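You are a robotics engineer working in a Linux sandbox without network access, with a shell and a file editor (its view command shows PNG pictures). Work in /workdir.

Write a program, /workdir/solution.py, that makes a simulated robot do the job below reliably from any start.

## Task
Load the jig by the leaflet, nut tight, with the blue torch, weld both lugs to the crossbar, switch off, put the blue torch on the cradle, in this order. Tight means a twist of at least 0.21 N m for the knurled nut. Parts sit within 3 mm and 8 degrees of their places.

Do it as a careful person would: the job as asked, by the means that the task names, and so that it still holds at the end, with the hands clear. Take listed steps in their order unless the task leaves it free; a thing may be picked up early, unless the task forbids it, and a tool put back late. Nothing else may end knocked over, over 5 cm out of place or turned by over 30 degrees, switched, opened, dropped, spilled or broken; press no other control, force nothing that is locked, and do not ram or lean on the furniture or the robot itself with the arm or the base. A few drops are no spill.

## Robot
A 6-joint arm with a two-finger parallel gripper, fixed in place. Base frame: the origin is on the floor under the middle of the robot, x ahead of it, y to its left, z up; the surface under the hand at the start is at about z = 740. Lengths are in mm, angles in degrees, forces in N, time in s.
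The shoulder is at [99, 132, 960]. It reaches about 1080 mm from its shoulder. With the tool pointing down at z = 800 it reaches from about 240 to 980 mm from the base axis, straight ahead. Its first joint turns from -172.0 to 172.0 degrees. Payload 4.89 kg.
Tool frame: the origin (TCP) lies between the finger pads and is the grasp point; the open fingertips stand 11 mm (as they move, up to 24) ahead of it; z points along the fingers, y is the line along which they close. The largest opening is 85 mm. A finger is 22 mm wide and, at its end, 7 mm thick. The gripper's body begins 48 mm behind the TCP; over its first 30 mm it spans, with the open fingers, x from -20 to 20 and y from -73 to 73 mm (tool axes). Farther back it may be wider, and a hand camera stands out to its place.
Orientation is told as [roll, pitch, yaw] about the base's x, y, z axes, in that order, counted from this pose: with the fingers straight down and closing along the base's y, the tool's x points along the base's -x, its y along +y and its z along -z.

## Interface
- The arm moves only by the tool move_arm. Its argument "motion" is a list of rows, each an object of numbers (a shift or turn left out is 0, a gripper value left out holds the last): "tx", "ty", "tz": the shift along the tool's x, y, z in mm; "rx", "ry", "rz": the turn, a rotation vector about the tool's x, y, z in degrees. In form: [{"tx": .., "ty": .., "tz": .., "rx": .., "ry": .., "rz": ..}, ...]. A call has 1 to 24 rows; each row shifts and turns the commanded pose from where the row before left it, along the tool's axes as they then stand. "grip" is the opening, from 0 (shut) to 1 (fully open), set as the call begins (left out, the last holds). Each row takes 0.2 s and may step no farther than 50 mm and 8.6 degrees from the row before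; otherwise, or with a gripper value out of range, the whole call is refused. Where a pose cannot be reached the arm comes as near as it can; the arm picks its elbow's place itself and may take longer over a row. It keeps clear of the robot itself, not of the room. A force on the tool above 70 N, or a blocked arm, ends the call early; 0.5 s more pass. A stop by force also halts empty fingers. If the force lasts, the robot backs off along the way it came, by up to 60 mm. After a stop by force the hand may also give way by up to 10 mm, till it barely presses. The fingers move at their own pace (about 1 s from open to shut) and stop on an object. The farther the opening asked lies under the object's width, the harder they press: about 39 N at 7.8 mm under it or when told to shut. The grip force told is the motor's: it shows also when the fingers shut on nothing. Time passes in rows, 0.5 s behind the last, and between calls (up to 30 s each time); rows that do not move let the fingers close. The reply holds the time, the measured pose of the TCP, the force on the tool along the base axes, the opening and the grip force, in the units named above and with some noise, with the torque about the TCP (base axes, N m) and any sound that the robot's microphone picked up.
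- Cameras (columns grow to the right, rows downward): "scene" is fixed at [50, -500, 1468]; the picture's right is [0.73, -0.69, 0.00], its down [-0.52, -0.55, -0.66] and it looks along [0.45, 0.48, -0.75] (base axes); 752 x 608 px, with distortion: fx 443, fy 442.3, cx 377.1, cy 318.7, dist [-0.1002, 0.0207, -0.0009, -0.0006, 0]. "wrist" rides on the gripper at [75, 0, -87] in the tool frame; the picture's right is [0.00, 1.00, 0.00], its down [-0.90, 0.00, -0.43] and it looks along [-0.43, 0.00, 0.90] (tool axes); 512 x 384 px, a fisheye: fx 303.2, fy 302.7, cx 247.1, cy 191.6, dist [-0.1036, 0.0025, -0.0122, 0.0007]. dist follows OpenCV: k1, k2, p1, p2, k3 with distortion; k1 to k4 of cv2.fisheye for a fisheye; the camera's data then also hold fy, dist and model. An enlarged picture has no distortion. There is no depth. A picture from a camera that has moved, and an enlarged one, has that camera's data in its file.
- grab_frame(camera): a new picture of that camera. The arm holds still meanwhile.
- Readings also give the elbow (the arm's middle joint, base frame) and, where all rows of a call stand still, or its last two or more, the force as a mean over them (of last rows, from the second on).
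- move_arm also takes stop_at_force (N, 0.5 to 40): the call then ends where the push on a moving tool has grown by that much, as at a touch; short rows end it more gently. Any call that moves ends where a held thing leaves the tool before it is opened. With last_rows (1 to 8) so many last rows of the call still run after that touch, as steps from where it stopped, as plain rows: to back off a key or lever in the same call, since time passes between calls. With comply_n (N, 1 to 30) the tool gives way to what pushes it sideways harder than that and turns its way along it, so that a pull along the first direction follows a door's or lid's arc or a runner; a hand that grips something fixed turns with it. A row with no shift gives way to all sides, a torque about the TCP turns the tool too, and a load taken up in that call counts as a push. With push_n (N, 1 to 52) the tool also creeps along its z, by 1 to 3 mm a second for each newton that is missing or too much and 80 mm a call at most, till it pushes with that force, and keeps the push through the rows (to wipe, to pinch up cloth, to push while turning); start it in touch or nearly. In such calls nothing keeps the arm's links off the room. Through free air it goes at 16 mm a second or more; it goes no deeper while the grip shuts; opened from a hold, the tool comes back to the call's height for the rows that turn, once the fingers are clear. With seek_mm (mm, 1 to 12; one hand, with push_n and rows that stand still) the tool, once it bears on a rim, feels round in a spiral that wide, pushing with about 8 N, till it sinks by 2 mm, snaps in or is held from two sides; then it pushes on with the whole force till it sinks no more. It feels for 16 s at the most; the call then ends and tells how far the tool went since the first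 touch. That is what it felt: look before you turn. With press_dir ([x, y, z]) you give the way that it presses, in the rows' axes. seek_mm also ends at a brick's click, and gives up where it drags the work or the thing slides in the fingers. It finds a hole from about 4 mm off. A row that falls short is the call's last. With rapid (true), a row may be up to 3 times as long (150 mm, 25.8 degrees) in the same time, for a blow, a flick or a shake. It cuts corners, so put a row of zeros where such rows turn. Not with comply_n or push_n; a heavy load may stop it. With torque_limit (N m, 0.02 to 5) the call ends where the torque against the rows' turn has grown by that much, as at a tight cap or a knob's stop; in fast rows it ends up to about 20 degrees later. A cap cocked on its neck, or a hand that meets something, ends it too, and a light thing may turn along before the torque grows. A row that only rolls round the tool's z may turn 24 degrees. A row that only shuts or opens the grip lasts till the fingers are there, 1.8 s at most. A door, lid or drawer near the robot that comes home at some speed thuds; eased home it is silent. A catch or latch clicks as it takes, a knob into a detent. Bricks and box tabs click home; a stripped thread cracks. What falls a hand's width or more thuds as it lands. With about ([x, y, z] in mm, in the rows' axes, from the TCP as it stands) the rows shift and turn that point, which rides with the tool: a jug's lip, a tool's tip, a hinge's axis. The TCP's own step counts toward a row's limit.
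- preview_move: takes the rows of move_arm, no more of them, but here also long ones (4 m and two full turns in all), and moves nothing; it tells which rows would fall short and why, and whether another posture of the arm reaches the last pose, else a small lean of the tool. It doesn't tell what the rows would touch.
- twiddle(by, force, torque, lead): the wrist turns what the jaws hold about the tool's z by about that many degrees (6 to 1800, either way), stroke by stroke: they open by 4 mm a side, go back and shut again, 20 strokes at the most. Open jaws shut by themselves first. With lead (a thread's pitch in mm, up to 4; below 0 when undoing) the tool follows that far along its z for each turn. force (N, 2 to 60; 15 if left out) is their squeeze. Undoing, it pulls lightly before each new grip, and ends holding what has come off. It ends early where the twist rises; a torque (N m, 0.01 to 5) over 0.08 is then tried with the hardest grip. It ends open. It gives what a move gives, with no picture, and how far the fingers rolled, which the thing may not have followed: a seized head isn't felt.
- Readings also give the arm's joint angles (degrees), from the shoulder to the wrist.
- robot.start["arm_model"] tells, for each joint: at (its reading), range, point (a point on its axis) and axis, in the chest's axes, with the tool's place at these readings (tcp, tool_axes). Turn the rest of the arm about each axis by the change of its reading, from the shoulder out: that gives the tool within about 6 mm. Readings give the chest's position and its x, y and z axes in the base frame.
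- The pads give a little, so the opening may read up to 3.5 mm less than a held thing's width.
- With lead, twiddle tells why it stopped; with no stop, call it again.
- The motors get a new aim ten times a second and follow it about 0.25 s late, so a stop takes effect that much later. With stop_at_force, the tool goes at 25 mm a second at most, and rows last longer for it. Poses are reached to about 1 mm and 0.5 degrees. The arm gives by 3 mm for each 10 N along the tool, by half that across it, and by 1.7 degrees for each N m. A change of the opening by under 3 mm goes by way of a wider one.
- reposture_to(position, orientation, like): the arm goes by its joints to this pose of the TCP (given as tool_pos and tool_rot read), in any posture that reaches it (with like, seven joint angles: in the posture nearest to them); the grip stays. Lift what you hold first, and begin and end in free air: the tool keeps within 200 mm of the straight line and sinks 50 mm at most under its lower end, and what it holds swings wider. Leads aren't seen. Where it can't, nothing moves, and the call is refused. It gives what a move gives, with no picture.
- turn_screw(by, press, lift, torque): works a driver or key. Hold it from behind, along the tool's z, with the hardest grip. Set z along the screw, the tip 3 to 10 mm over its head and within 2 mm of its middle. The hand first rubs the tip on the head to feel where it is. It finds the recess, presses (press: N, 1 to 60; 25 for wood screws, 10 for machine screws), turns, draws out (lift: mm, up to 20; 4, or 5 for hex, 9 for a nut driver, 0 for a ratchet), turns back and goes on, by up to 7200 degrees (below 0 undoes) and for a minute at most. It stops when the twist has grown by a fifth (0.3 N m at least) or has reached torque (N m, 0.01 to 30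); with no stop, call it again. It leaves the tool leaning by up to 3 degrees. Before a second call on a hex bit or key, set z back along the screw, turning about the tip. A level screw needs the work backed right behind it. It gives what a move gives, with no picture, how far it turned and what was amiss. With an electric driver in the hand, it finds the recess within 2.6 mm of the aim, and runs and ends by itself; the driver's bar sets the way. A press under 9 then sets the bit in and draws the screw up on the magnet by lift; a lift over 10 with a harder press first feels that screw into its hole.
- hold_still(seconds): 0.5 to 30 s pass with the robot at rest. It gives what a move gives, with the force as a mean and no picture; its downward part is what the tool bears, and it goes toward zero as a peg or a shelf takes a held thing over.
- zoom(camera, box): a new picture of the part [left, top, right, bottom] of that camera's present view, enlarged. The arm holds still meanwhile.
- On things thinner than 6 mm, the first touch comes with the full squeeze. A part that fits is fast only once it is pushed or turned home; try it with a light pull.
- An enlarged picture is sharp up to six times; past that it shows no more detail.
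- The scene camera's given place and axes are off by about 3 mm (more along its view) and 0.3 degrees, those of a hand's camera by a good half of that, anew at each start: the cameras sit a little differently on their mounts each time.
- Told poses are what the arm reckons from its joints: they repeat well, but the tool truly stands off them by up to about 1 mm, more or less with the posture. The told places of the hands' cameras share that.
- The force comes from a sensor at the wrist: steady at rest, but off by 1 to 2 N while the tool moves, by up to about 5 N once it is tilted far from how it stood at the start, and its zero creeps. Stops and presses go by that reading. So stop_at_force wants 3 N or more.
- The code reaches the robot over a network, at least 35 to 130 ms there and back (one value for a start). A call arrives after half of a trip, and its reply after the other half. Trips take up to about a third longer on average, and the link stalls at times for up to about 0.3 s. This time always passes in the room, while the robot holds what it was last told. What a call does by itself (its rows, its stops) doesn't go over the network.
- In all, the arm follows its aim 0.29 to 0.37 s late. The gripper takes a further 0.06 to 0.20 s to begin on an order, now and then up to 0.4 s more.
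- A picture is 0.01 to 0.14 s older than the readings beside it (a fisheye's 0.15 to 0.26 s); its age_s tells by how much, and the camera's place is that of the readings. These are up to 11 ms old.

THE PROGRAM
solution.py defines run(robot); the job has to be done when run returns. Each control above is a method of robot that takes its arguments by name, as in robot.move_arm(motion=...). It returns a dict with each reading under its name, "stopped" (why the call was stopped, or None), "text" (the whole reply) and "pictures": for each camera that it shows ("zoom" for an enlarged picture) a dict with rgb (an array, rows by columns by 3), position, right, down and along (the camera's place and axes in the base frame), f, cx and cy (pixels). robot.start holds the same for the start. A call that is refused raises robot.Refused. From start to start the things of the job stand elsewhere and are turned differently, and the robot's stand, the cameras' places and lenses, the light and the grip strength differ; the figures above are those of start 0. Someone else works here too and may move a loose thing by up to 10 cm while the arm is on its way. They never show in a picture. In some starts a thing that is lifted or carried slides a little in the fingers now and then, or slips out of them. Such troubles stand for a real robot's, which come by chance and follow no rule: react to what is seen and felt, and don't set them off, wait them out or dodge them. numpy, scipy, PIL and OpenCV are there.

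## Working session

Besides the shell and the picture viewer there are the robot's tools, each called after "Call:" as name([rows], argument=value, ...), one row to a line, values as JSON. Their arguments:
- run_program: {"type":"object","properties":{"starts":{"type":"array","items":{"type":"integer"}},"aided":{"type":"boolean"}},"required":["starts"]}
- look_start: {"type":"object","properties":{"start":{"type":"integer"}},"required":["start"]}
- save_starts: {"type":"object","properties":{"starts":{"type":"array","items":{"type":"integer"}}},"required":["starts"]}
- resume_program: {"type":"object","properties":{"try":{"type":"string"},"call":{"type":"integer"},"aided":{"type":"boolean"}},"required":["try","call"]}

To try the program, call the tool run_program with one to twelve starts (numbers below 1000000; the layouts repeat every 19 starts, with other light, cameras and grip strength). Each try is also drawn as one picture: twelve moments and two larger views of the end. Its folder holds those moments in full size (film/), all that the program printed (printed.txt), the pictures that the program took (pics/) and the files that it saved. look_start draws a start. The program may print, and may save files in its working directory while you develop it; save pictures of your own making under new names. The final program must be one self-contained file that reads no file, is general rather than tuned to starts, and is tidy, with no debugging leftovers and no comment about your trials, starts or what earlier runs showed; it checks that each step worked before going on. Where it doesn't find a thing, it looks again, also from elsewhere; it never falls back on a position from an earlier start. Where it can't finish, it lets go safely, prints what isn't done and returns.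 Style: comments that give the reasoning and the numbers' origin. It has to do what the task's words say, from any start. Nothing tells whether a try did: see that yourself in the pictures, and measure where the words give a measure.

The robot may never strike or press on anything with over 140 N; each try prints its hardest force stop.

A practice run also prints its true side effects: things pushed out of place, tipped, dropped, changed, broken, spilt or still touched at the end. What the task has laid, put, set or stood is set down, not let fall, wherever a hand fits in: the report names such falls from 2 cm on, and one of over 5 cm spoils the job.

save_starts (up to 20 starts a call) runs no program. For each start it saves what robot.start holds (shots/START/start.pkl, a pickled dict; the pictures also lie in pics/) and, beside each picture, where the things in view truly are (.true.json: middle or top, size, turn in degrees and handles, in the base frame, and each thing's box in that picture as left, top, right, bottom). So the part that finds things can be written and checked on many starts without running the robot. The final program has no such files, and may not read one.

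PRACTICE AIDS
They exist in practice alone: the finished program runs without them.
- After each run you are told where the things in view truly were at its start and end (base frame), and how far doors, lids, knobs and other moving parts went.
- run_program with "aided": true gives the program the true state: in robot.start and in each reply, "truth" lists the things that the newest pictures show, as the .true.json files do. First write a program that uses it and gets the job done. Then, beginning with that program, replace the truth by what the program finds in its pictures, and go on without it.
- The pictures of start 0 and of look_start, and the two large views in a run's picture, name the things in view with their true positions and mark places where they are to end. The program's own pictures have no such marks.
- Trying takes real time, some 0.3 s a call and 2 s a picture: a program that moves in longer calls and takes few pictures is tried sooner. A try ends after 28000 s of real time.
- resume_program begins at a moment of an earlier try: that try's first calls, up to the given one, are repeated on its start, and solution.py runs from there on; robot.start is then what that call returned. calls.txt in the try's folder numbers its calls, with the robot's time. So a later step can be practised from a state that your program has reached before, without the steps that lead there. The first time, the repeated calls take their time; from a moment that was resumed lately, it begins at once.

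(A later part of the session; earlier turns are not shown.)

View /tmp/a.png

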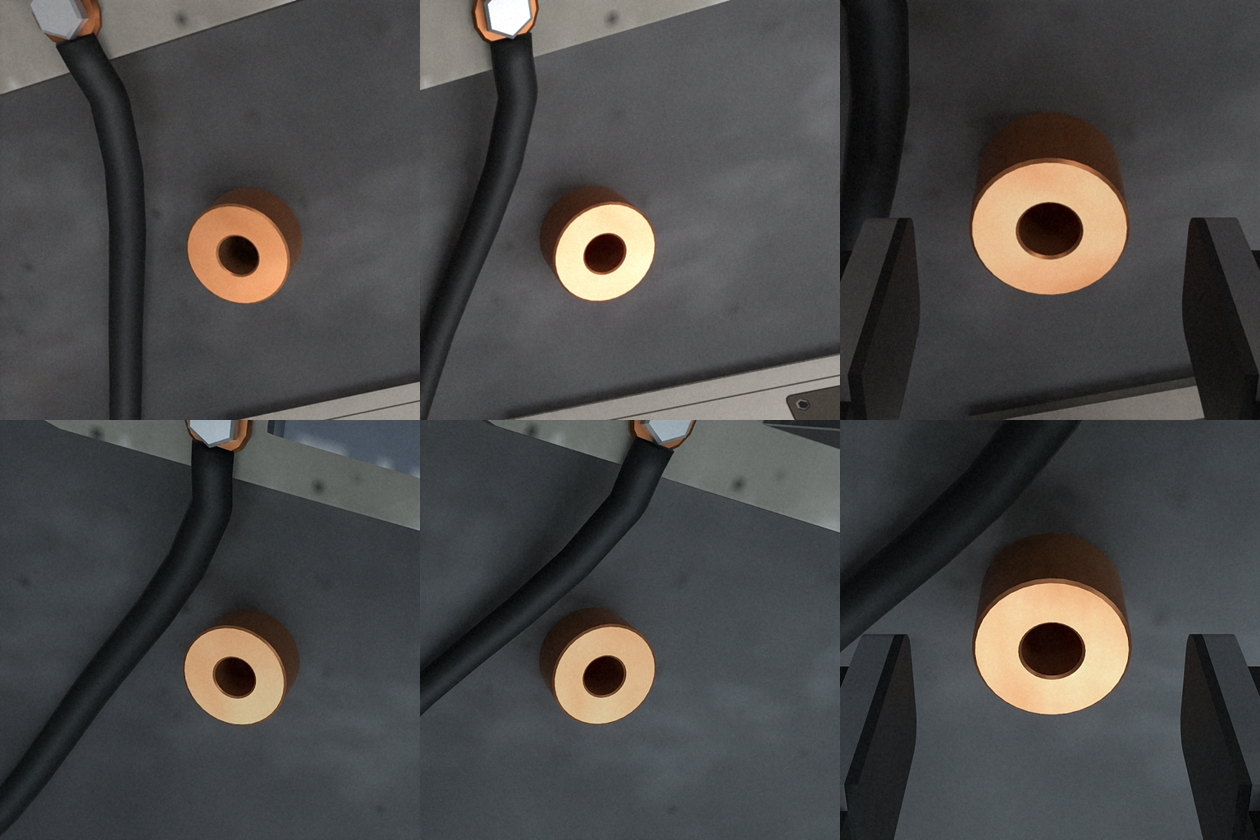

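```bash
cd /workdir && wc -l dev/src/*.py && cat dev/src/1_geometry.py dev/src/2_shapes.py
```

```text
  217 dev/src/1_geometry.py
  220 dev/src/2_shapes.py
  182 dev/src/3_vision.py
  266 dev/src/4_search.py
  111 dev/src/5_arm.py
  195 dev/src/6_plan.py
  545 dev/src/7_job.py
 1736 total
"""Load the lug jig, tighten the nut, weld both lugs, switch the torch off and put it on its cradle.

Every thing has a small 3-D model. Its edges are fitted to pictures of the hand camera to tell where it is,
and its solids tell which grips and ways are clear. Lengths are in mm, angles in degrees, forces in N.
Sizes of things were measured in calibrated close-up pictures; those of the robot come from its data sheet.
"""
import collections
import functools
import itertools
import math

import cv2
import numpy as np
from scipy.spatial.transform import Rotation

X, Y, Z = np.eye(3)
TABLE = 740.0


class GiveUp(Exception):
    """The job can't be taken further."""


# ---------------------------------------------------------------- geometry

def vec(*numbers):
    return np.array(numbers, float)


def norm(v):
    return float(np.linalg.norm(v))


def unit(v):
    return v / (np.linalg.norm(v, axis=-1, keepdims=True) + 1e-12)


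def turn(vector):
    """Rotation matrix of a rotation vector in degrees."""
    return cv2.Rodrigues(np.radians(np.asarray(vector, float)))[0]


def turn_of(R):
    return np.degrees(Rotation.from_matrix(R).as_rotvec())


def angle(a, b):
    return math.degrees(math.atan2(norm(np.cross(a, b)), a @ b))


def swing(a, b):
    """The shortest rotation that takes direction a to direction b."""
    return turn(unit(np.cross(a, b)) * angle(a, b))


def heading(v):
    return math.degrees(math.atan2(v[1], v[0]))


def wrap(degrees):
    return (degrees + 180) % 360 - 180


def grid(xs, ys, zs):
    return np.array(list(itertools.product(xs, ys, zs)), float)


def tool_down(yaw, pitch=0.0):
    """Fingers down; the camera side faces yaw + 180. A positive pitch lifts the camera side."""
    return turn(Z * yaw) @ np.diag([-1.0, 1.0, -1.0]) @ turn(Y * pitch)


class Pose:
    def __init__(self, p=(0, 0, 0), R=np.eye(3)):
        self.p, self.R = np.array(p, float), R

    def __call__(self, points):
        return np.asarray(points, float) @ self.R.T + self.p

    def __matmul__(self, other):
        return Pose(self(other.p), self.R @ other.R)

    @property
    def inverse(self):
        return Pose(-self.R.T @ self.p, self.R.T)

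    @property
    def axis(self):
        return self.R[:, 2]

    def shifted(self, by):
        return Pose(self.p + by, self.R)


class Shape:
    """Solids and edges of one rigid thing, in its own frame."""

    def __init__(self, name="", spacing=2.0):
        self.name, self.spacing = name, spacing
        self.spots = []  # points on the surface with the colour that they show
        self.solids = np.zeros((0, 16))  # centre, axes, half sizes, corner radius
        self.rods = []  # cylinders whose outline counts as an edge
        self.points = np.zeros((0, 3))
        self.tangents = np.zeros((0, 3))

    def block(self, centre, half, radius=0.0, R=np.eye(3)):
        self.solids = np.vstack([self.solids, np.r_[centre, R.ravel(), half, radius]])
        return self

    def rod(self, a, b, radius, outline=False):
        a, b = vec(*a), vec(*b)
        if outline:
            self.rods.append((a, b, radius))
        return self.block((a + b) / 2, (radius, radius, norm(b - a) / 2), radius, swing(Z, b - a))

    def post(self, x, y, low, high, radius, outline=False):
        return self.rod((x, y, low), (x, y, high), radius, outline)

    def _edge(self, points, tangents):
        self.points = np.vstack([self.points, points])
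        self.tangents = np.vstack([self.tangents, tangents])
        return self

    def _stations(self, length, least):
        n = max(least, round(length / self.spacing))
        return (np.arange(n)[:, None] + 0.5) / n

    def line(self, *corners):
        for a, b in zip(np.array(corners, float), np.array(corners, float)[1:]):
            t = self._stations(norm(b - a), 2)
            self._edge(a + t * (b - a), unit(b - a) + 0 * t)
        return self

    def circle(self, centre, radius, first=0, sweep=360, R=np.eye(3)):
        a = np.radians(first + sweep * self._stations(math.radians(sweep) * radius, sweep // 20))
        x, y = R[:, 0], R[:, 1]
        return self._edge(centre + radius * (np.cos(a) * x + np.sin(a) * y), np.cos(a) * y - np.sin(a) * x)

    def frame(self, centre, hx, hy, corner=0.0):
        """The straight stretches of a level rectangle."""
        for side in (1, -1):
            self.line(centre + vec(corner - hx, side * hy, 0), centre + vec(hx - corner, side * hy, 0))
            self.line(centre + vec(side * hx, corner - hy, 0), centre + vec(side * hx, hy - corner, 0))
        return self

    def paint(self, colour, points):
        self.spots += [(colour, vec(*point)) for point in points]
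        return self

    @property
    def radius(self):
        return float(np.linalg.norm(self.points, axis=1).max())

    def bulk(self, spacing):
        """Points all through the solids."""
        points = []
        for row in self.solids:
            half, radius = row[12:15], row[15]
            q = grid(*(np.linspace(-h, h, math.ceil(2 * h / spacing) + 1) for h in half))
            core = np.clip(q[:, :2], radius - half[:2], half[:2] - radius)
            out = q[:, :2] - core
            q[:, :2] = core + unit(out) * np.minimum(np.linalg.norm(out, axis=1, keepdims=True), radius)
            points.append(q @ row[3:12].reshape(3, 3).T + row[:3])
        return np.vstack(points)

    def body(self):
        """Points all through the thing, but for a bore along its z."""
        points = self.bulk(10 if self.radius > 60 else 5)
        return points[np.hypot(points[:, 0], points[:, 1]) > 5.5]

    def edges(self, eye):
        """Points and directions of all edges, with the outlines that the rods show to an eye there."""
        points, tangents = [self.points], [self.tangents]
        for a, b, radius in self.rods:
            along = unit(b - a)
            out = eye - a - (eye - a) @ along * along
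            if norm(out) > max(2 * radius, 0.12 * norm(eye - a)):
                t, sine = self._stations(norm(b - a), 2), radius / norm(out)
                for side in (1, -1):
                    normal = sine * unit(out) + side * math.sqrt(1 - sine ** 2) * np.cross(along, unit(out))
                    points.append(a + t * (b - a) + radius * normal)
                    tangents.append(along + 0 * t)
        return np.vstack(points), np.vstack(tangents)


class Solids:
    """The solids of some (shape, pose) pairs in one frame."""

    def __init__(self, placed):
        rows = [np.zeros((0, 16))]
        for shape, pose in placed:
            s = shape.solids
            rows.append(np.c_[pose(s[:, :3]), (pose.R @ s[:, 3:12].reshape(-1, 3, 3)).reshape(-1, 9), s[:, 12:]])
        self.rows = np.vstack(rows)

    @staticmethod
    def _distances(rows, points):
        q = np.abs((points - rows[:, None, :3]) @ rows[:, 3:12].reshape(-1, 3, 3)) - rows[:, None, 12:15]
        radius = rows[:, 15:]
        x, y, z = q[..., 0] + radius, q[..., 1] + radius, q[..., 2]
        side = np.hypot(np.maximum(x, 0), np.maximum(y, 0)) + np.minimum(np.maximum(x, y), 0) - radius
        return np.hypot(np.maximum(side, 0), np.maximum(z, 0)) + np.minimum(np.maximum(side, z), 0)

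    def distance(self, points, within=20.0):
        """Signed distance of each point from the nearest solid, told up to `within`."""
        points = np.atleast_2d(points)
        middle = (points.min(0) + points.max(0)) / 2
        reach = np.linalg.norm(points - middle, axis=1).max() + within
        near = self.rows[self._distances(self.rows, middle[None])[:, 0] < reach]
        return self._distances(near, points).min(0, initial=within)

    def hide(self, points, eye):
        """Which points are out of the eye's sight. The 3 mm steps are finer than the thinnest peg."""
        steps = np.arange(1.5, min(150, np.linalg.norm(eye - points, axis=1).min() - 5), 3)
        rays = points[:, None] + unit(eye - points)[:, None] * steps[:, None]
        return (self.distance(rays.reshape(-1, 3), 0).reshape(len(points), -1) < -0.2).any(1)


# ---------------------------------------------------------------- the hand

def fingertip(opening):
    """How far the fingertips stand ahead of the TCP: the fingers swing on links 57.5 long."""
    return math.sqrt(57.5 ** 2 - (opening / 2 - 5.7) ** 2) - 33


def finger_shape(opening):
    half, tip, fingers = opening / 2, fingertip(opening), Shape()
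    for side in (1, -1):
        fingers.block((0, side * (half + 3.5), tip - 5), (11, 3.5, 5))
        fingers.block((0, side * (half + 6.5), tip - 27.5), (11, 6.5, 17.5))
    return fingers


def palm_shape(opening):
    half, tip, palm = opening / 2, fingertip(opening), Shape().block((0, 0, -63), (22, 40, 15))
    for side in (1, -1):
        palm.block((0, side * (half + 17), tip - 58.5), (14, 17, 16.5))
        palm.block((0, side * (half + 10), tip - 58.5), (19.5, 10, 14))
    return palm


@functools.lru_cache(None)
def hand_points(opening):
    return np.vstack([finger_shape(opening).bulk(5.6), palm_shape(opening).bulk(10)])


# Balls (x, y, z, radius) round the gripper's body, the wrist and the camera with its bracket.
HAND_BALLS = np.array([(0, 0, -112, 44), (0, 0, -145, 46), (0, 0, -190, 50), (75, 0, -92, 33), (50, 0, -115, 25)])


# ---------------------------------------------------------------- the things

def ring(radius, z, count=8):
    return [turn(Z * 360 * k / count) @ vec(radius, 0, z) for k in range(count)]


def jig_shape():
    """Origin on the plate between the yellow rings; x away from the label, y toward the stud."""
    jig = Shape("jig", 4).block((0, 5, -8), (125, 90, 8), 8).frame(vec(0, 5, 0), 125, 90, 12)
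    for side in (1, -1):
        jig.circle(vec(85 * side, 0, 0), 11.3).circle(vec(85 * side, 0, 0), 5.9)
        jig.post(45 * side, -43.3, 0, 30, 5).post(112 * side, 80, 0, 6, 7.5).post(112 * side, -71, 0, 6, 7.5)
        jig.block((15.2 * side, 74, 50), (2.3, 7, 4))
    return jig.post(0, 38, 0, 76, 4).block((0, 74, 23), (17.5, 7, 23)).post(113, -40, 0, 10, 9)


def board_shape(name, hx, hy, pegs):
    board = Shape(name, 8).block((0, 0, -6), (hx, hy, 6), 8).frame(vec(0, 0, 0), hx, hy, 10)
    for x, y, radius, height in pegs:
        board.post(x, y, 0, height, radius)
    return board.paint("blue", grid(np.linspace(8 - hx, hx - 8, 6), (8 - hy, hy - 8), [0]))


def pin_board_shape():
    pegs = [(-15, -80, 12, 16), (50, -80, 12, 16), (-15, 0, 5.5, 13), (50, 0, 5.5, 13), (-60, 80, 3.5, 11)]
    board = board_shape("pin board", 95, 120, pegs)
    for x in (-15, 50):
        board.circle(vec(x, -80, 16), 11.7)
    return board.block((10, 80, 3.5), (4, 18, 3.5)).block((60, 80, 3.5), (4, 18, 3.5))


def lug_board_shape():
    board = board_shape("lug board", 142.5, 40, [(x, 0, 4.7, 13) for x in (-107.5, -47.5, 22.5, 102.5)])
    for x in (-107.5, -47.5):
        board.circle(vec(x, 0, 13), 4.3)
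    return board.post(22.5, 0, 0, 7, 12).post(102.5, 0, 0, 7, 12)


def leaflet_shape():
    """A card 420 wide that leans back on a strut; the origin is the middle of its lower edge."""
    up = unit(vec(0, 193, 265))
    leaflet = Shape("leaflet", 8).line(*grid((-210, 210), [0], [1]))
    for x in (-210, 210):
        leaflet.line(vec(x, 0, 0), vec(x, 0, 0) + 80 * up)
    leaflet.block(164 * up + vec(0, 2, -2), (210, 2, 164), R=swing(Z, up)).block((0, 160, 100), (210, 10, 100))
    leaflet.block(82 * up + vec(0, 22, -16), (210, 25, 82), R=swing(Z, up)).block((0, 100, 0), (210, 95, 7))
    return leaflet.paint("shiny", grid(np.linspace(-200, 200, 6), [0], [0]) + 8 * up)


WIRE_TIP = vec(157.5, 0, -78)
NOZZLE = turn(Y * 50) @ X
BUTTON = vec(48, 0, 26)


def torch_shape():
    """Origin in the middle of the handle; x toward the nozzle, z toward the button."""
    torch = Shape("torch", 3).block((0, 0, 0), (16, 15, 64), 8, turn(Y * 90)).rod((-65, 0, 0), (-105, 0, 0), 11)
    for _, y, z in grid([0], (-6.8, 6.8), (-8, 8)):
        torch.rods.append((vec(-54, y, z), vec(54, y, z), 8))
    corners = BUTTON + np.array([(7.4, 5.7, -3), (-7.4, 5.7, -3), (-7.4, -5.7, -3), (7.4, -5.7, -3)])
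    for a, b in zip(corners, np.roll(corners, 1, 0)):
        torch.rod(a, b, 3, True)
    torch.block(BUTTON - 3 * Z, (8, 6.3, 3))
    for x in (65.5, 72.7):  # the hexagon of the collar
        torch.line(*[turn(X * 60 * k) @ vec(x, 0, 11.2) + 0.5 * Z for k in range(7)])
    torch.rod((62, 0, 0), (72.7, 0, 0), 9.7).rod((74, 0, 0), (85, 0, 0), 6.3, True).rod((85, 0, 0), (94, 0, -2), 5.5)
    for back, front, radius in ((92, 62, 6.3), (62, 32, 9), (16, 8, 2.3)):
        torch.rod(WIRE_TIP - back * NOZZLE, WIRE_TIP - front * NOZZLE, radius, True)
    for back in (62, 32):
        torch.circle(WIRE_TIP - back * NOZZLE, 9, R=swing(Z, NOZZLE))
    torch.rod(WIRE_TIP - 32 * NOZZLE, WIRE_TIP - 16 * NOZZLE, 6)
    return torch.paint("blue", grid(range(-50, 30, 15), [0], [16])).paint("red", BUTTON + ring(5, 0, 4))


def cradle_shape():
    """In the frame of the torch that rests on it, with the welder behind."""
    cradle = Shape("cradle").block((0, 0, -93.5), (75, 36, 1.5))
    for x in (-50, 50):
        cradle.block((x, 0, -55), (6, 20, 39))
        for y in (-21.5, 21.5):
            cradle.block((x, y, -9), (5, 4.5, 8))
    return cradle.block((-45, -350, 70), (120, 160, 165))


class Part(Shape):
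    """A part to be loaded. Its origin is its middle and z its bore.

    width: between the pads, which close along y. rests: the turns from upright in which it may be found.
    likes: the turns that leave it looking the same.
    """

    def __init__(self, name, count, width, rests=(), likes=(), round=False, spacing=2.0):
        super().__init__(name, spacing)
        self.count, self.width, self.round = count, width, round
        self.flank = self.bites = self.full = None
        self.rests = [np.eye(3)] + [turn(r) for r in rests]
        self.likes = [np.eye(3)] + [turn(r) for r in likes]

    def gripped(self, flank, full, xs, zs):
        """flank: points that the pads can press on; `full` of them make a sure grip. The fingertips go to (x, z)."""
        self.flank, self.full, self.bites = flank, full, grid(xs, [0], zs)
        return self


def pin_shape():
    pin = Part("pin", 2, 12, rests=[X * 99.5], round=True)
    pin.post(0, 0, -34.5, -23, 6, True).post(0, 0, -23, -17, 15).post(0, 0, -17, 33.5, 6, True).post(0, 0, 33, 37.5, 4)
    pin.circle(Z * -17, 14.5).circle(Z * -22.5, 15).circle(Z * 37.5, 4).circle(Z * -37.5, 4.3)
    pin.gripped(grid([0], [0], range(-16, 34)), 28, [0], (5, -3, -9, 13))
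    return pin.paint("grey", ring(10.5, -17) + [Z * 37.5]).paint("shiny", grid([0], [5.5], (-29, 0, 10, 20)))


def bush_shape():
    bush = Part("bush", 2, 19, rests=[X * 90], likes=[X * 180], round=True).post(0, 0, -24, 24, 9.5, True)
    for end in (25, -25):
        bush.circle(Z * end, 8.4).circle(Z * end, 6.3).circle(Z * end * 0.952, 9.5)
    bush.gripped(grid([0], [0], range(-24, 24)), 25, [0], (-2, -9, 6, 13))
    return bush.paint("grey", ring(7.5, 25)).paint("shiny", grid([0], [9], (-15, 0, 15)))


def spacer_shape():
    spacer = Part("spacer", 2, 28, rests=[X * 30, X * 55, X * 90], likes=[X * 180], round=True)
    spacer.post(0, 0, -10, 10, 14, True)
    for end in (10, -10):
        spacer.circle(Z * end, 13.7).circle(Z * end, 5.6).paint("copper", ring(10, end))
    spacer.gripped(grid([0], [0], range(-10, 10)), 16, [0], (-6.5, -3, 0))
    return spacer.paint("copper", ring(14, 3))


def nut_shape():
    nut = Part("nut", 1, 30, rests=[X * 25, X * 50, X * 90, X * 180], round=True)
    nut.post(0, 0, -4, 7, 15, True).post(0, 0, -8, 8, 10).circle(Z * 8, 13.8).circle(Z * 8, 4.3).circle(Z * -4, 15)
    nut.circle(Z * -8, 10).circle(Z * -8, 4.3)
    nut.gripped(grid([0], [0], range(-4, 7)), 11, [0], (-4.5, -2, 0))
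    return nut.paint("brass", ring(9, 8) + ring(15, 2) + ring(7, -8))


def lug_shape():
    """Its flat side faces -x."""
    lug = Part("lug", 2, 44, likes=[X * 180], spacing=3).post(0, 0, -4, 4, 22).block((-11.5, 0, 0), (11.5, 22, 4))
    for z in (4, -4):
        lug.line((0, 22, z), (-23, 22, z), (-23, -22, z), (0, -22, z)).circle(Z * z, 22.3, -90, 180).circle(Z * z, 5.5)
    lug.gripped(grid(range(-19, 0, 3), [0], np.arange(-3.5, 4)), 56, [-9], (-6, -2))
    return lug.paint("grey", ring(15, 4))


def strap_shape():
    strap = Part("strap", 1, 24, likes=[X * 180, Y * 180, Z * 180], spacing=3)
    strap.block((0, 0, 0), (42, 12, 5), 2)
    for z in (5, -5):
        strap.frame(Z * z, 41.7, 11.7, 3).circle(Z * z, 4.5).paint("red", grid((-32, -16, 16, 32), (-6, 6), [z]))
    strap.gripped(grid(range(-40, 41, 4), [0], np.arange(-4.5, 5)), 50, (0, 8, -8), (-7, -3))
    return strap.paint("red", grid((-32, -16, 16, 32), (-12, 12), [0]))


def bar_shape():
    """A square tube. Its rounded long edges look fuzzy, so they count for less than its holes and ends."""
    bar = Part("crossbar", 1, 40, likes=[X * 180, Y * 180, Z * 180], spacing=10)
    bar.block((0, 0, 0), (20, 20, 110), 4.5, turn(Y * 90))
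    for _, y, z in grid([0], (-18.9, 18.9), (-18.9, 18.9)):
        bar.line((-110, y, z), (110, y, z))
    bar.spacing = 3
    for end, _, z in grid((-1, 1), [0], (-20, 20)):
        bar.line((110 * end, -16, z), (110 * end, 16, z)).circle(vec(85 * end, 0, z), 10)
    bar.gripped(grid(range(-60, 61, 4), [0], range(-19, 20, 2)), 55, (0, 14, -14, 21, -21, 28, -28, 42, -42), (-4, 4))
    return bar.paint("grey", grid((-50, 0, 50), (-20, 0, 20), (0, 20)))


JIG, PIN_BOARD, LUG_BOARD, LEAFLET = jig_shape(), pin_board_shape(), lug_board_shape(), leaflet_shape()
TORCH, CRADLE, LEAD = torch_shape(), cradle_shape(), Shape("lead").rod((-105, 0, 0), (-240, 50, -85), 12)
PIN, BUSH, BAR, SPACER = pin_shape(), bush_shape(), bar_shape(), spacer_shape()
LUG, STRAP, NUT = lug_shape(), strap_shape(), nut_shape()

PARTS = (BAR, STRAP, LUG, NUT, SPACER, PIN, BUSH)

# The leaflet's order. Each step: the part, its place in the jig, and how far it sinks once it is over its guide.
# The crossbar and the lugs have play on their guides; each is aimed 0.3 away from the other.
# The nut's place is where its thread meets the stud's.
Step = collections.namedtuple("Step", "part place depth")
STEPS = ([Step(PIN, Pose((u, 0, 23)), 14.5) for u in (-85, 85)]
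         + [Step(BUSH, Pose((u, 0, 31)), 55) for u in (-85, 85)]
         + [Step(BAR, Pose((0, 0.3, 26)), 55)]
         + [Step(SPACER, Pose((u, -43.3, 10)), 30) for u in (-45, 45)]
         + [Step(LUG, Pose((u, -43.6, 24), turn(Z * -90)), 10) for u in (-45, 45)]
         + [Step(STRAP, Pose((0, 38, 51), turn(Z * 90)), 30)]
         + [Step(NUT, Pose((0, 38, 72)), 12)])
```

```bash
cd /workdir && cat dev/src/5_arm.py dev/src/6_plan.py
```

```text
# ---------------------------------------------------------------- the arm

# From the arm's model: the first joint's place, the wrist's offset from it, and the lengths of the links.
BASE, SIDESTEP, UPPER_ARM, FOREARM, WRIST, HAND = vec(60, 0, 960), 134, 425, 392, 100, 242
TOUCH = 6  # a push that the wrist's sensor tells safely from its own noise


class Upset(Exception):
    """Something didn't go as planned; the step has to begin again with a fresh look."""


class Lost(Upset):
    """A thing isn't where it was thought to be."""


def posture(tool):
    """First joint, last joint and points along wrist and forearm, elbow up; None if out of easy reach."""
    wrist = tool.p - HAND * tool.axis - BASE
    if norm(wrist[:2]) < 230:
        return None
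    first = heading(wrist) - math.degrees(math.asin(SIDESTEP / norm(wrist[:2])))
    out, side = turn(Z * first).T[:2]
    link = unit(np.cross(tool.axis, side))
    knee = wrist - WRIST * link - SIDESTEP * side
    bend = (knee @ knee - UPPER_ARM ** 2 - FOREARM ** 2) / (2 * UPPER_ARM * FOREARM)
    last = math.degrees(math.atan2(tool.R[:, 0] @ np.cross(link, tool.axis), -tool.R[:, 0] @ link))
    if not -0.93 < bend < 0.993 or abs(first) > 165 or abs(last) > 170 or abs(tool.axis @ side) > 0.9:
        return None
    shoulder = math.atan2(knee @ out, knee[2]) - math.atan2(FOREARM * math.sqrt(1 - bend ** 2),
                                                            UPPER_ARM + FOREARM * bend)
    elbow = UPPER_ARM * (math.sin(shoulder) * out + math.cos(shoulder) * Z)
    chain = [wrist, wrist - WRIST * link, knee, knee + 0.3 * (elbow - knee)]
    return first, last, BASE + np.array(chain + [(a + b) / 2 for a, b in zip(chain, chain[1:])])


def between(a, b, step):
    """The poses of the rows from a to b. The tool turns the way round that the last joint allows."""
    def lean_and_yaw(tool):
        lean = swing(-Z, tool.axis)
        yaw, joints = heading(-lean.T @ tool.R[:, 0]), posture(tool)
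        middle = joints[0] - joints[1] if joints else heading(tool.p)
        return np.r_[turn_of(lean), middle + wrap(yaw - middle)]

    first, last = lean_and_yaw(a), lean_and_yaw(b)
    if norm(turn_of(b.R @ a.R.T)) < 5 and norm(b.p - a.p) < 150:
        last[3] = first[3] + wrap(last[3] - first[3])
    rows = max(1, math.ceil(norm(b.p - a.p) / step), math.ceil((norm((last - first)[:3]) + abs(last - first)[3]) / 8))
    poses = []
    for t in np.arange(1, rows + 1) / rows:
        angles = first + t * (last - first)
        poses.append(Pose(a.p + t * (b.p - a.p), turn(angles[:3]) @ tool_down(angles[3])))
    return poses


def one_row(a, b):
    return norm(b.p - a.p) < 49.5 and norm(turn_of(b.R @ a.R.T)) < 8.5


class Arm:
    def __init__(self, robot):
        self.robot, self.reading = robot, robot.start
        self.lens = robot.start["pictures"]["wrist"]
        self.mount = CAMERA

    @property
    def pose(self):
        rotation = Rotation.from_euler("xyz", self.reading["tool_rot"], degrees=True)
        return Pose(self.reading["tool_pos"], rotation.as_matrix() @ tool_down(0))

    @property
    def opening(self):
        return self.reading["opening"]

    def follow(self, poses, rest=0, **options):
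        """Go through the poses, a row each, then stand still for `rest` rows. Tells why it stopped, if it did."""
        poses = list(poses) + list(poses[-1:]) * rest
        while poses:
            # A call begins where the arm truly is, which may be a little short of the last row.
            if not one_row(self.pose, poses[0]):
                poses[:1] = between(self.pose, poses[0], 40)
            rows = []
            for a, b in zip([self.pose] + poses, poses[:24]):
                step = a.inverse @ b
                rows.append(dict(zip(("tx", "ty", "tz", "rx", "ry", "rz"), np.r_[step.p, turn_of(step.R)].tolist())))
            self.reading = self.robot.move_arm(motion=rows, **options)
            if self.reading["stopped"]:
                return self.reading["stopped"]
            del poses[:24]
        return None

    def move(self, target, step=40, **options):
        return self.follow(between(self.pose, target, step), **options)

    def feel(self, target, force=TOUCH, step=5):
        """Go slowly, and stop at a touch."""
        return self.move(target, step, stop_at_force=force)

    def grip(self, opening):
        self.reading = self.robot.move_arm(motion=[{"tx": 0}], grip=opening / 85)

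    def picture(self, point, half):
        """An enlarged picture that reaches about `half` mm round a point."""
        q = (self.pose @ self.mount).inverse(point)
        size = vec(*self.lens["rgb"].shape[1::-1])
        reach = np.clip(self.lens["f"] * math.atan(half / norm(q)), 30, size.min() / 2 - 1)
        centre = np.clip(pixels(self.lens, q[None])[0], reach, size - reach)
        box = [int(round(edge)) for edge in (*(centre - reach), *(centre + reach))]
        data = self.robot.zoom(camera="wrist", box=box)["pictures"]["zoom"]
        return Picture(data, self.pose.p, self.opening, self.mount)


# ---------------------------------------------------------------- planning

CRUISE = TABLE + 105  # nothing that moves across the table hangs lower: a pin on the jig stands 91 high
SIGHT = turn(Y * -11) @ Z  # a line of sight in the tool's frame, midway between the fingers and the picture's top


def lowest(tool, points):
    balls = tool(HAND_BALLS[:, :3])[:, 2] - HAND_BALLS[:, 3]
    return min(tool(points)[:, 2].min(), balls.min())


def clearance(tool, points, room):
    """How far the arm and these points of the tool's frame keep from everything; -inf if out of reach."""
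    joints = posture(tool)
    if joints is None:
        return -math.inf
    centres = np.vstack([tool(HAND_BALLS[:, :3]), joints[2]])
    radii = np.r_[HAND_BALLS[:, 3], [65] * len(joints[2])]
    gaps = np.minimum(room.distance(centres, 90), centres[:, 2] - TABLE) - radii
    gap = min(lowest(tool, points) - TABLE, gaps.min())
    return gap if gap < 0 else min(gap, room.distance(tool(points)).min())


def way_out(tool, points, room):
    """The least gap on the way from a pose up to cruising height, and its end.

    Straight up is best; beside tall things and at the end of the arm's reach a slanting way is taken.
    """
    rise, best = CRUISE - lowest(tool, points), (-math.inf, tool)
    if rise < 2:
        return 20, tool
    for slant in [Z] + ring(0.5, 1) + ring(1.2, 1):
        top = tool.shifted(rise * slant)
        gap = posture(top) and min(clearance(pose, points, room) for pose in between(tool, top, 12)[::-1])
        if gap and gap > best[0] + 2:
            best = (gap, top)
        if best[0] > 4:
            break
    return best


def route(start, target, points, room):
    """Rows from start across to the target: as low as is clear, and drawn in where the reach ends."""
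    def above(tool, z, pull):
        return Pose(np.r_[tool.p[:2] - pull * unit(tool.p[:2]), max(z, tool.p[2])], tool.R)

    turning = between(start, Pose(start.p, target.R), 40)
    safe = CRUISE + max(tool.p[2] - lowest(tool, points) for tool in [start] + turning)
    best = (-math.inf, None)
    for rise, pull in itertools.product((0, 40, 90, 160, 260), (0, 60, 160)):
        z = max(safe, min(start.p[2], target.p[2])) + rise
        stops = [start, above(start, z, pull), above(target, z, pull), target]
        legs = [between(a, b, 40) if norm(a.p - b.p) + norm(turn_of(a.R @ b.R.T)) > 1 else []
                for a, b in zip(stops, stops[1:])]
        # The ends were checked when they were chosen; the way across has to keep well clear.
        gap = min([clearance(tool, points, room) + 8 for tool in legs[0] + legs[2] + legs[1][-1:]]
                  + [clearance(tool, points, room) for tool in legs[1][:-1]] + [20])
        if gap > best[0]:
            best = (gap, (legs[0] + legs[1] + legs[2])[:-1] + [target])
        if gap >= 10:
            break
    if best[0] < 3:
        raise Upset("no clear way for the arm")
    return best[1]


def cheapest(options, extra):
    """The option with the least sum of its own cost and a dearer one, worked out only as far as needed."""
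    best = (math.inf, None)
    for cost, option in sorted(options, key=lambda o: o[0]):
        if cost >= best[0]:
            break
        total = cost + extra(option)
        if total < best[0]:
            best = (total, option)
    return best


def wrist_cost(tool, last=0.0):
    """For turning the last joint from `last`, and for coming near its ends."""
    joints = posture(tool)
    if joints is None or abs(joints[1]) > 155:
        return math.inf
    return abs(joints[1] - last) / 600 + (max(0, abs(joints[1]) - 110) / 60) ** 2


def lean_cost(tool):
    lean = angle(tool.axis, -Z)
    return math.inf if lean > 62 else (lean / 40) ** 2 + (tool.R[2, 1] / 0.3) ** 2


def crowding(tool, openings, room, rise):
    """The cost of the hand standing there, going straight up by `rise` and on from there: infinite if it touches."""
    wide = hand_points(max(openings))
    if any(clearance(tool, hand_points(opening), room) < 1.5 for opening in openings):
        return math.inf
    gap = min(clearance(tool.shifted(Z * up), wide, room) for up in np.linspace(7, rise, 4))
    if gap >= 2:
        gap = min(gap, way_out(tool.shifted(Z * rise), wide, room)[0])
    return math.inf if gap < 2 else (max(0, 8 - gap) / 4) ** 2


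def headroom(part, grip, pose):
    """How far the hand has to rise from this grip to be clear of the part."""
    return pose(part.body)[:, 2].max() + 8 - (pose @ grip)(hand_points(part.width + 8))[:, 2].min()


def viewpoint(point, yaw, pitch, distance, side=0):
    """The tool's pose from which the camera sees a point from that far, and `side` degrees from straight ahead."""
    R = tool_down(yaw, pitch)
    return Pose(point - distance * R @ turn(X * side) @ SIGHT - R @ CAMERA.p, R)


def stereo_views(points, distance, room, last):
    """Two poses from which the camera sees these points from 32 degrees apart, with little in between."""
    def blocking(pair):
        if min(clearance(tool, hand_points(85), room) for tool in pair) < 12:
            return math.inf
        return 3 * sum(room.hide(points, (tool @ CAMERA).p).mean() for tool in pair)

    centre, options = (points.min(0) + points.max(0)) / 2, []
    for yaw, pitch in itertools.product(range(0, 360, 30), (-5, 10, -20, -35)):
        pair = [viewpoint(centre, yaw, pitch, distance, side) for side in (16, -16)]
        options.append((sum(wrist_cost(tool, last) for tool in pair) + abs(pitch + 5) / 100, pair))
    pair = cheapest(options, blocking)[1]
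    if pair is None:
        raise Upset("no place to look from")
    return pair


@functools.lru_cache(None)
def grips(part):
    """Ways to grip a part, as (cost, the tool in the part's frame); the pads close along the part's y."""
    found, tip, own = [], fingertip(part.width), Solids([(part, Pose())])
    yaws, pitches = ([0], np.arange(-120, 121, 7.5)) if part.round else ((0, 180), (0, 10, -10, 20, -20))
    for yaw, pitch, (rank, bite) in itertools.product(yaws, pitches, enumerate(part.bites)):
        for deeper in (0, -2, 2, 5) if abs(pitch) > 20 else [0]:
            R = tool_down(yaw, pitch)
            tool = Pose(bite - (tip - deeper) * R[:, 2], R)
            x, _, z = tool.inverse(part.flank).T
            share = min(1.0, ((abs(x) < 11) & (z < tip) & (z > tip - 37)).sum() / part.full)
            if share > 0.35 and own.distance(tool(hand_points(part.width + 4))).min() > 1.9:
                found.append((3 * (1 - share) ** 2 + 0.04 * rank, tool))
    return found


def spins(part):
    return [Pose(R=turn(Z * a)) for a in range(0, 360, 15)] if part.round else [Pose()]


def pick_options(part, pose, last):
    """Grips on a part where it is, as (cost, (the part's pose, the grip, the opening to come with))."""
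    corners = grid((-11, 11), [0], [fingertip(part.width)])
    for start, (cost, grip) in itertools.product([pose @ spin for spin in spins(part)], grips(part)):
        tool = start @ grip
        cost += lean_cost(tool)
        if cost < math.inf and tool(corners)[:, 2].min() > TABLE + 1.4:
            cost += wrist_cost(tool, last)
            for play, tight in ((16, 0), (8, 0.8)):
                yield cost + tight, (start, grip, part.width + play)


def plan_place(part, grip, goals, room):
    """The cost and the pose of the best way to have a part in this grip at one of the goals."""
    options = [(lean_cost(goal @ grip) + wrist_cost(goal @ grip), goal) for goal in goals
               if goal.R[2] @ grip.axis < -0.45]
    openings = (part.width, part.width + 8)
    return cheapest(options, lambda goal: crowding(goal @ grip, openings, room, headroom(part, grip, goal)))


def resting(part, spot, R):
    """The pose of a part, turned by R, that rests on a spot."""
    return Pose(spot - Z * (part.body @ R[2]).min(), R)


def alike(part, pose):
    return [pose @ spin @ Pose(R=like) for spin in spins(part) for like in part.likes]


Plan = collections.namedtuple("Plan", "cost start grip opening goal")


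def plan_carry(part, pose, goals, room, last):
    """A grip that is clear both where the part is and at one of the goals, or None. `last`: the last joint now."""
    placing = functools.lru_cache(None)(lambda grip: plan_place(part, grip, goals, room))

    def rest_of_cost(option):
        start, grip, opening = option
        cost = crowding(start @ grip, (part.width, opening), room, headroom(part, grip, start))
        return cost if cost == math.inf else cost + placing(grip)[0]

    cost, option = cheapest(pick_options(part, pose, last), rest_of_cost)
    return option and Plan(cost, *option, placing(option[1])[1])
```

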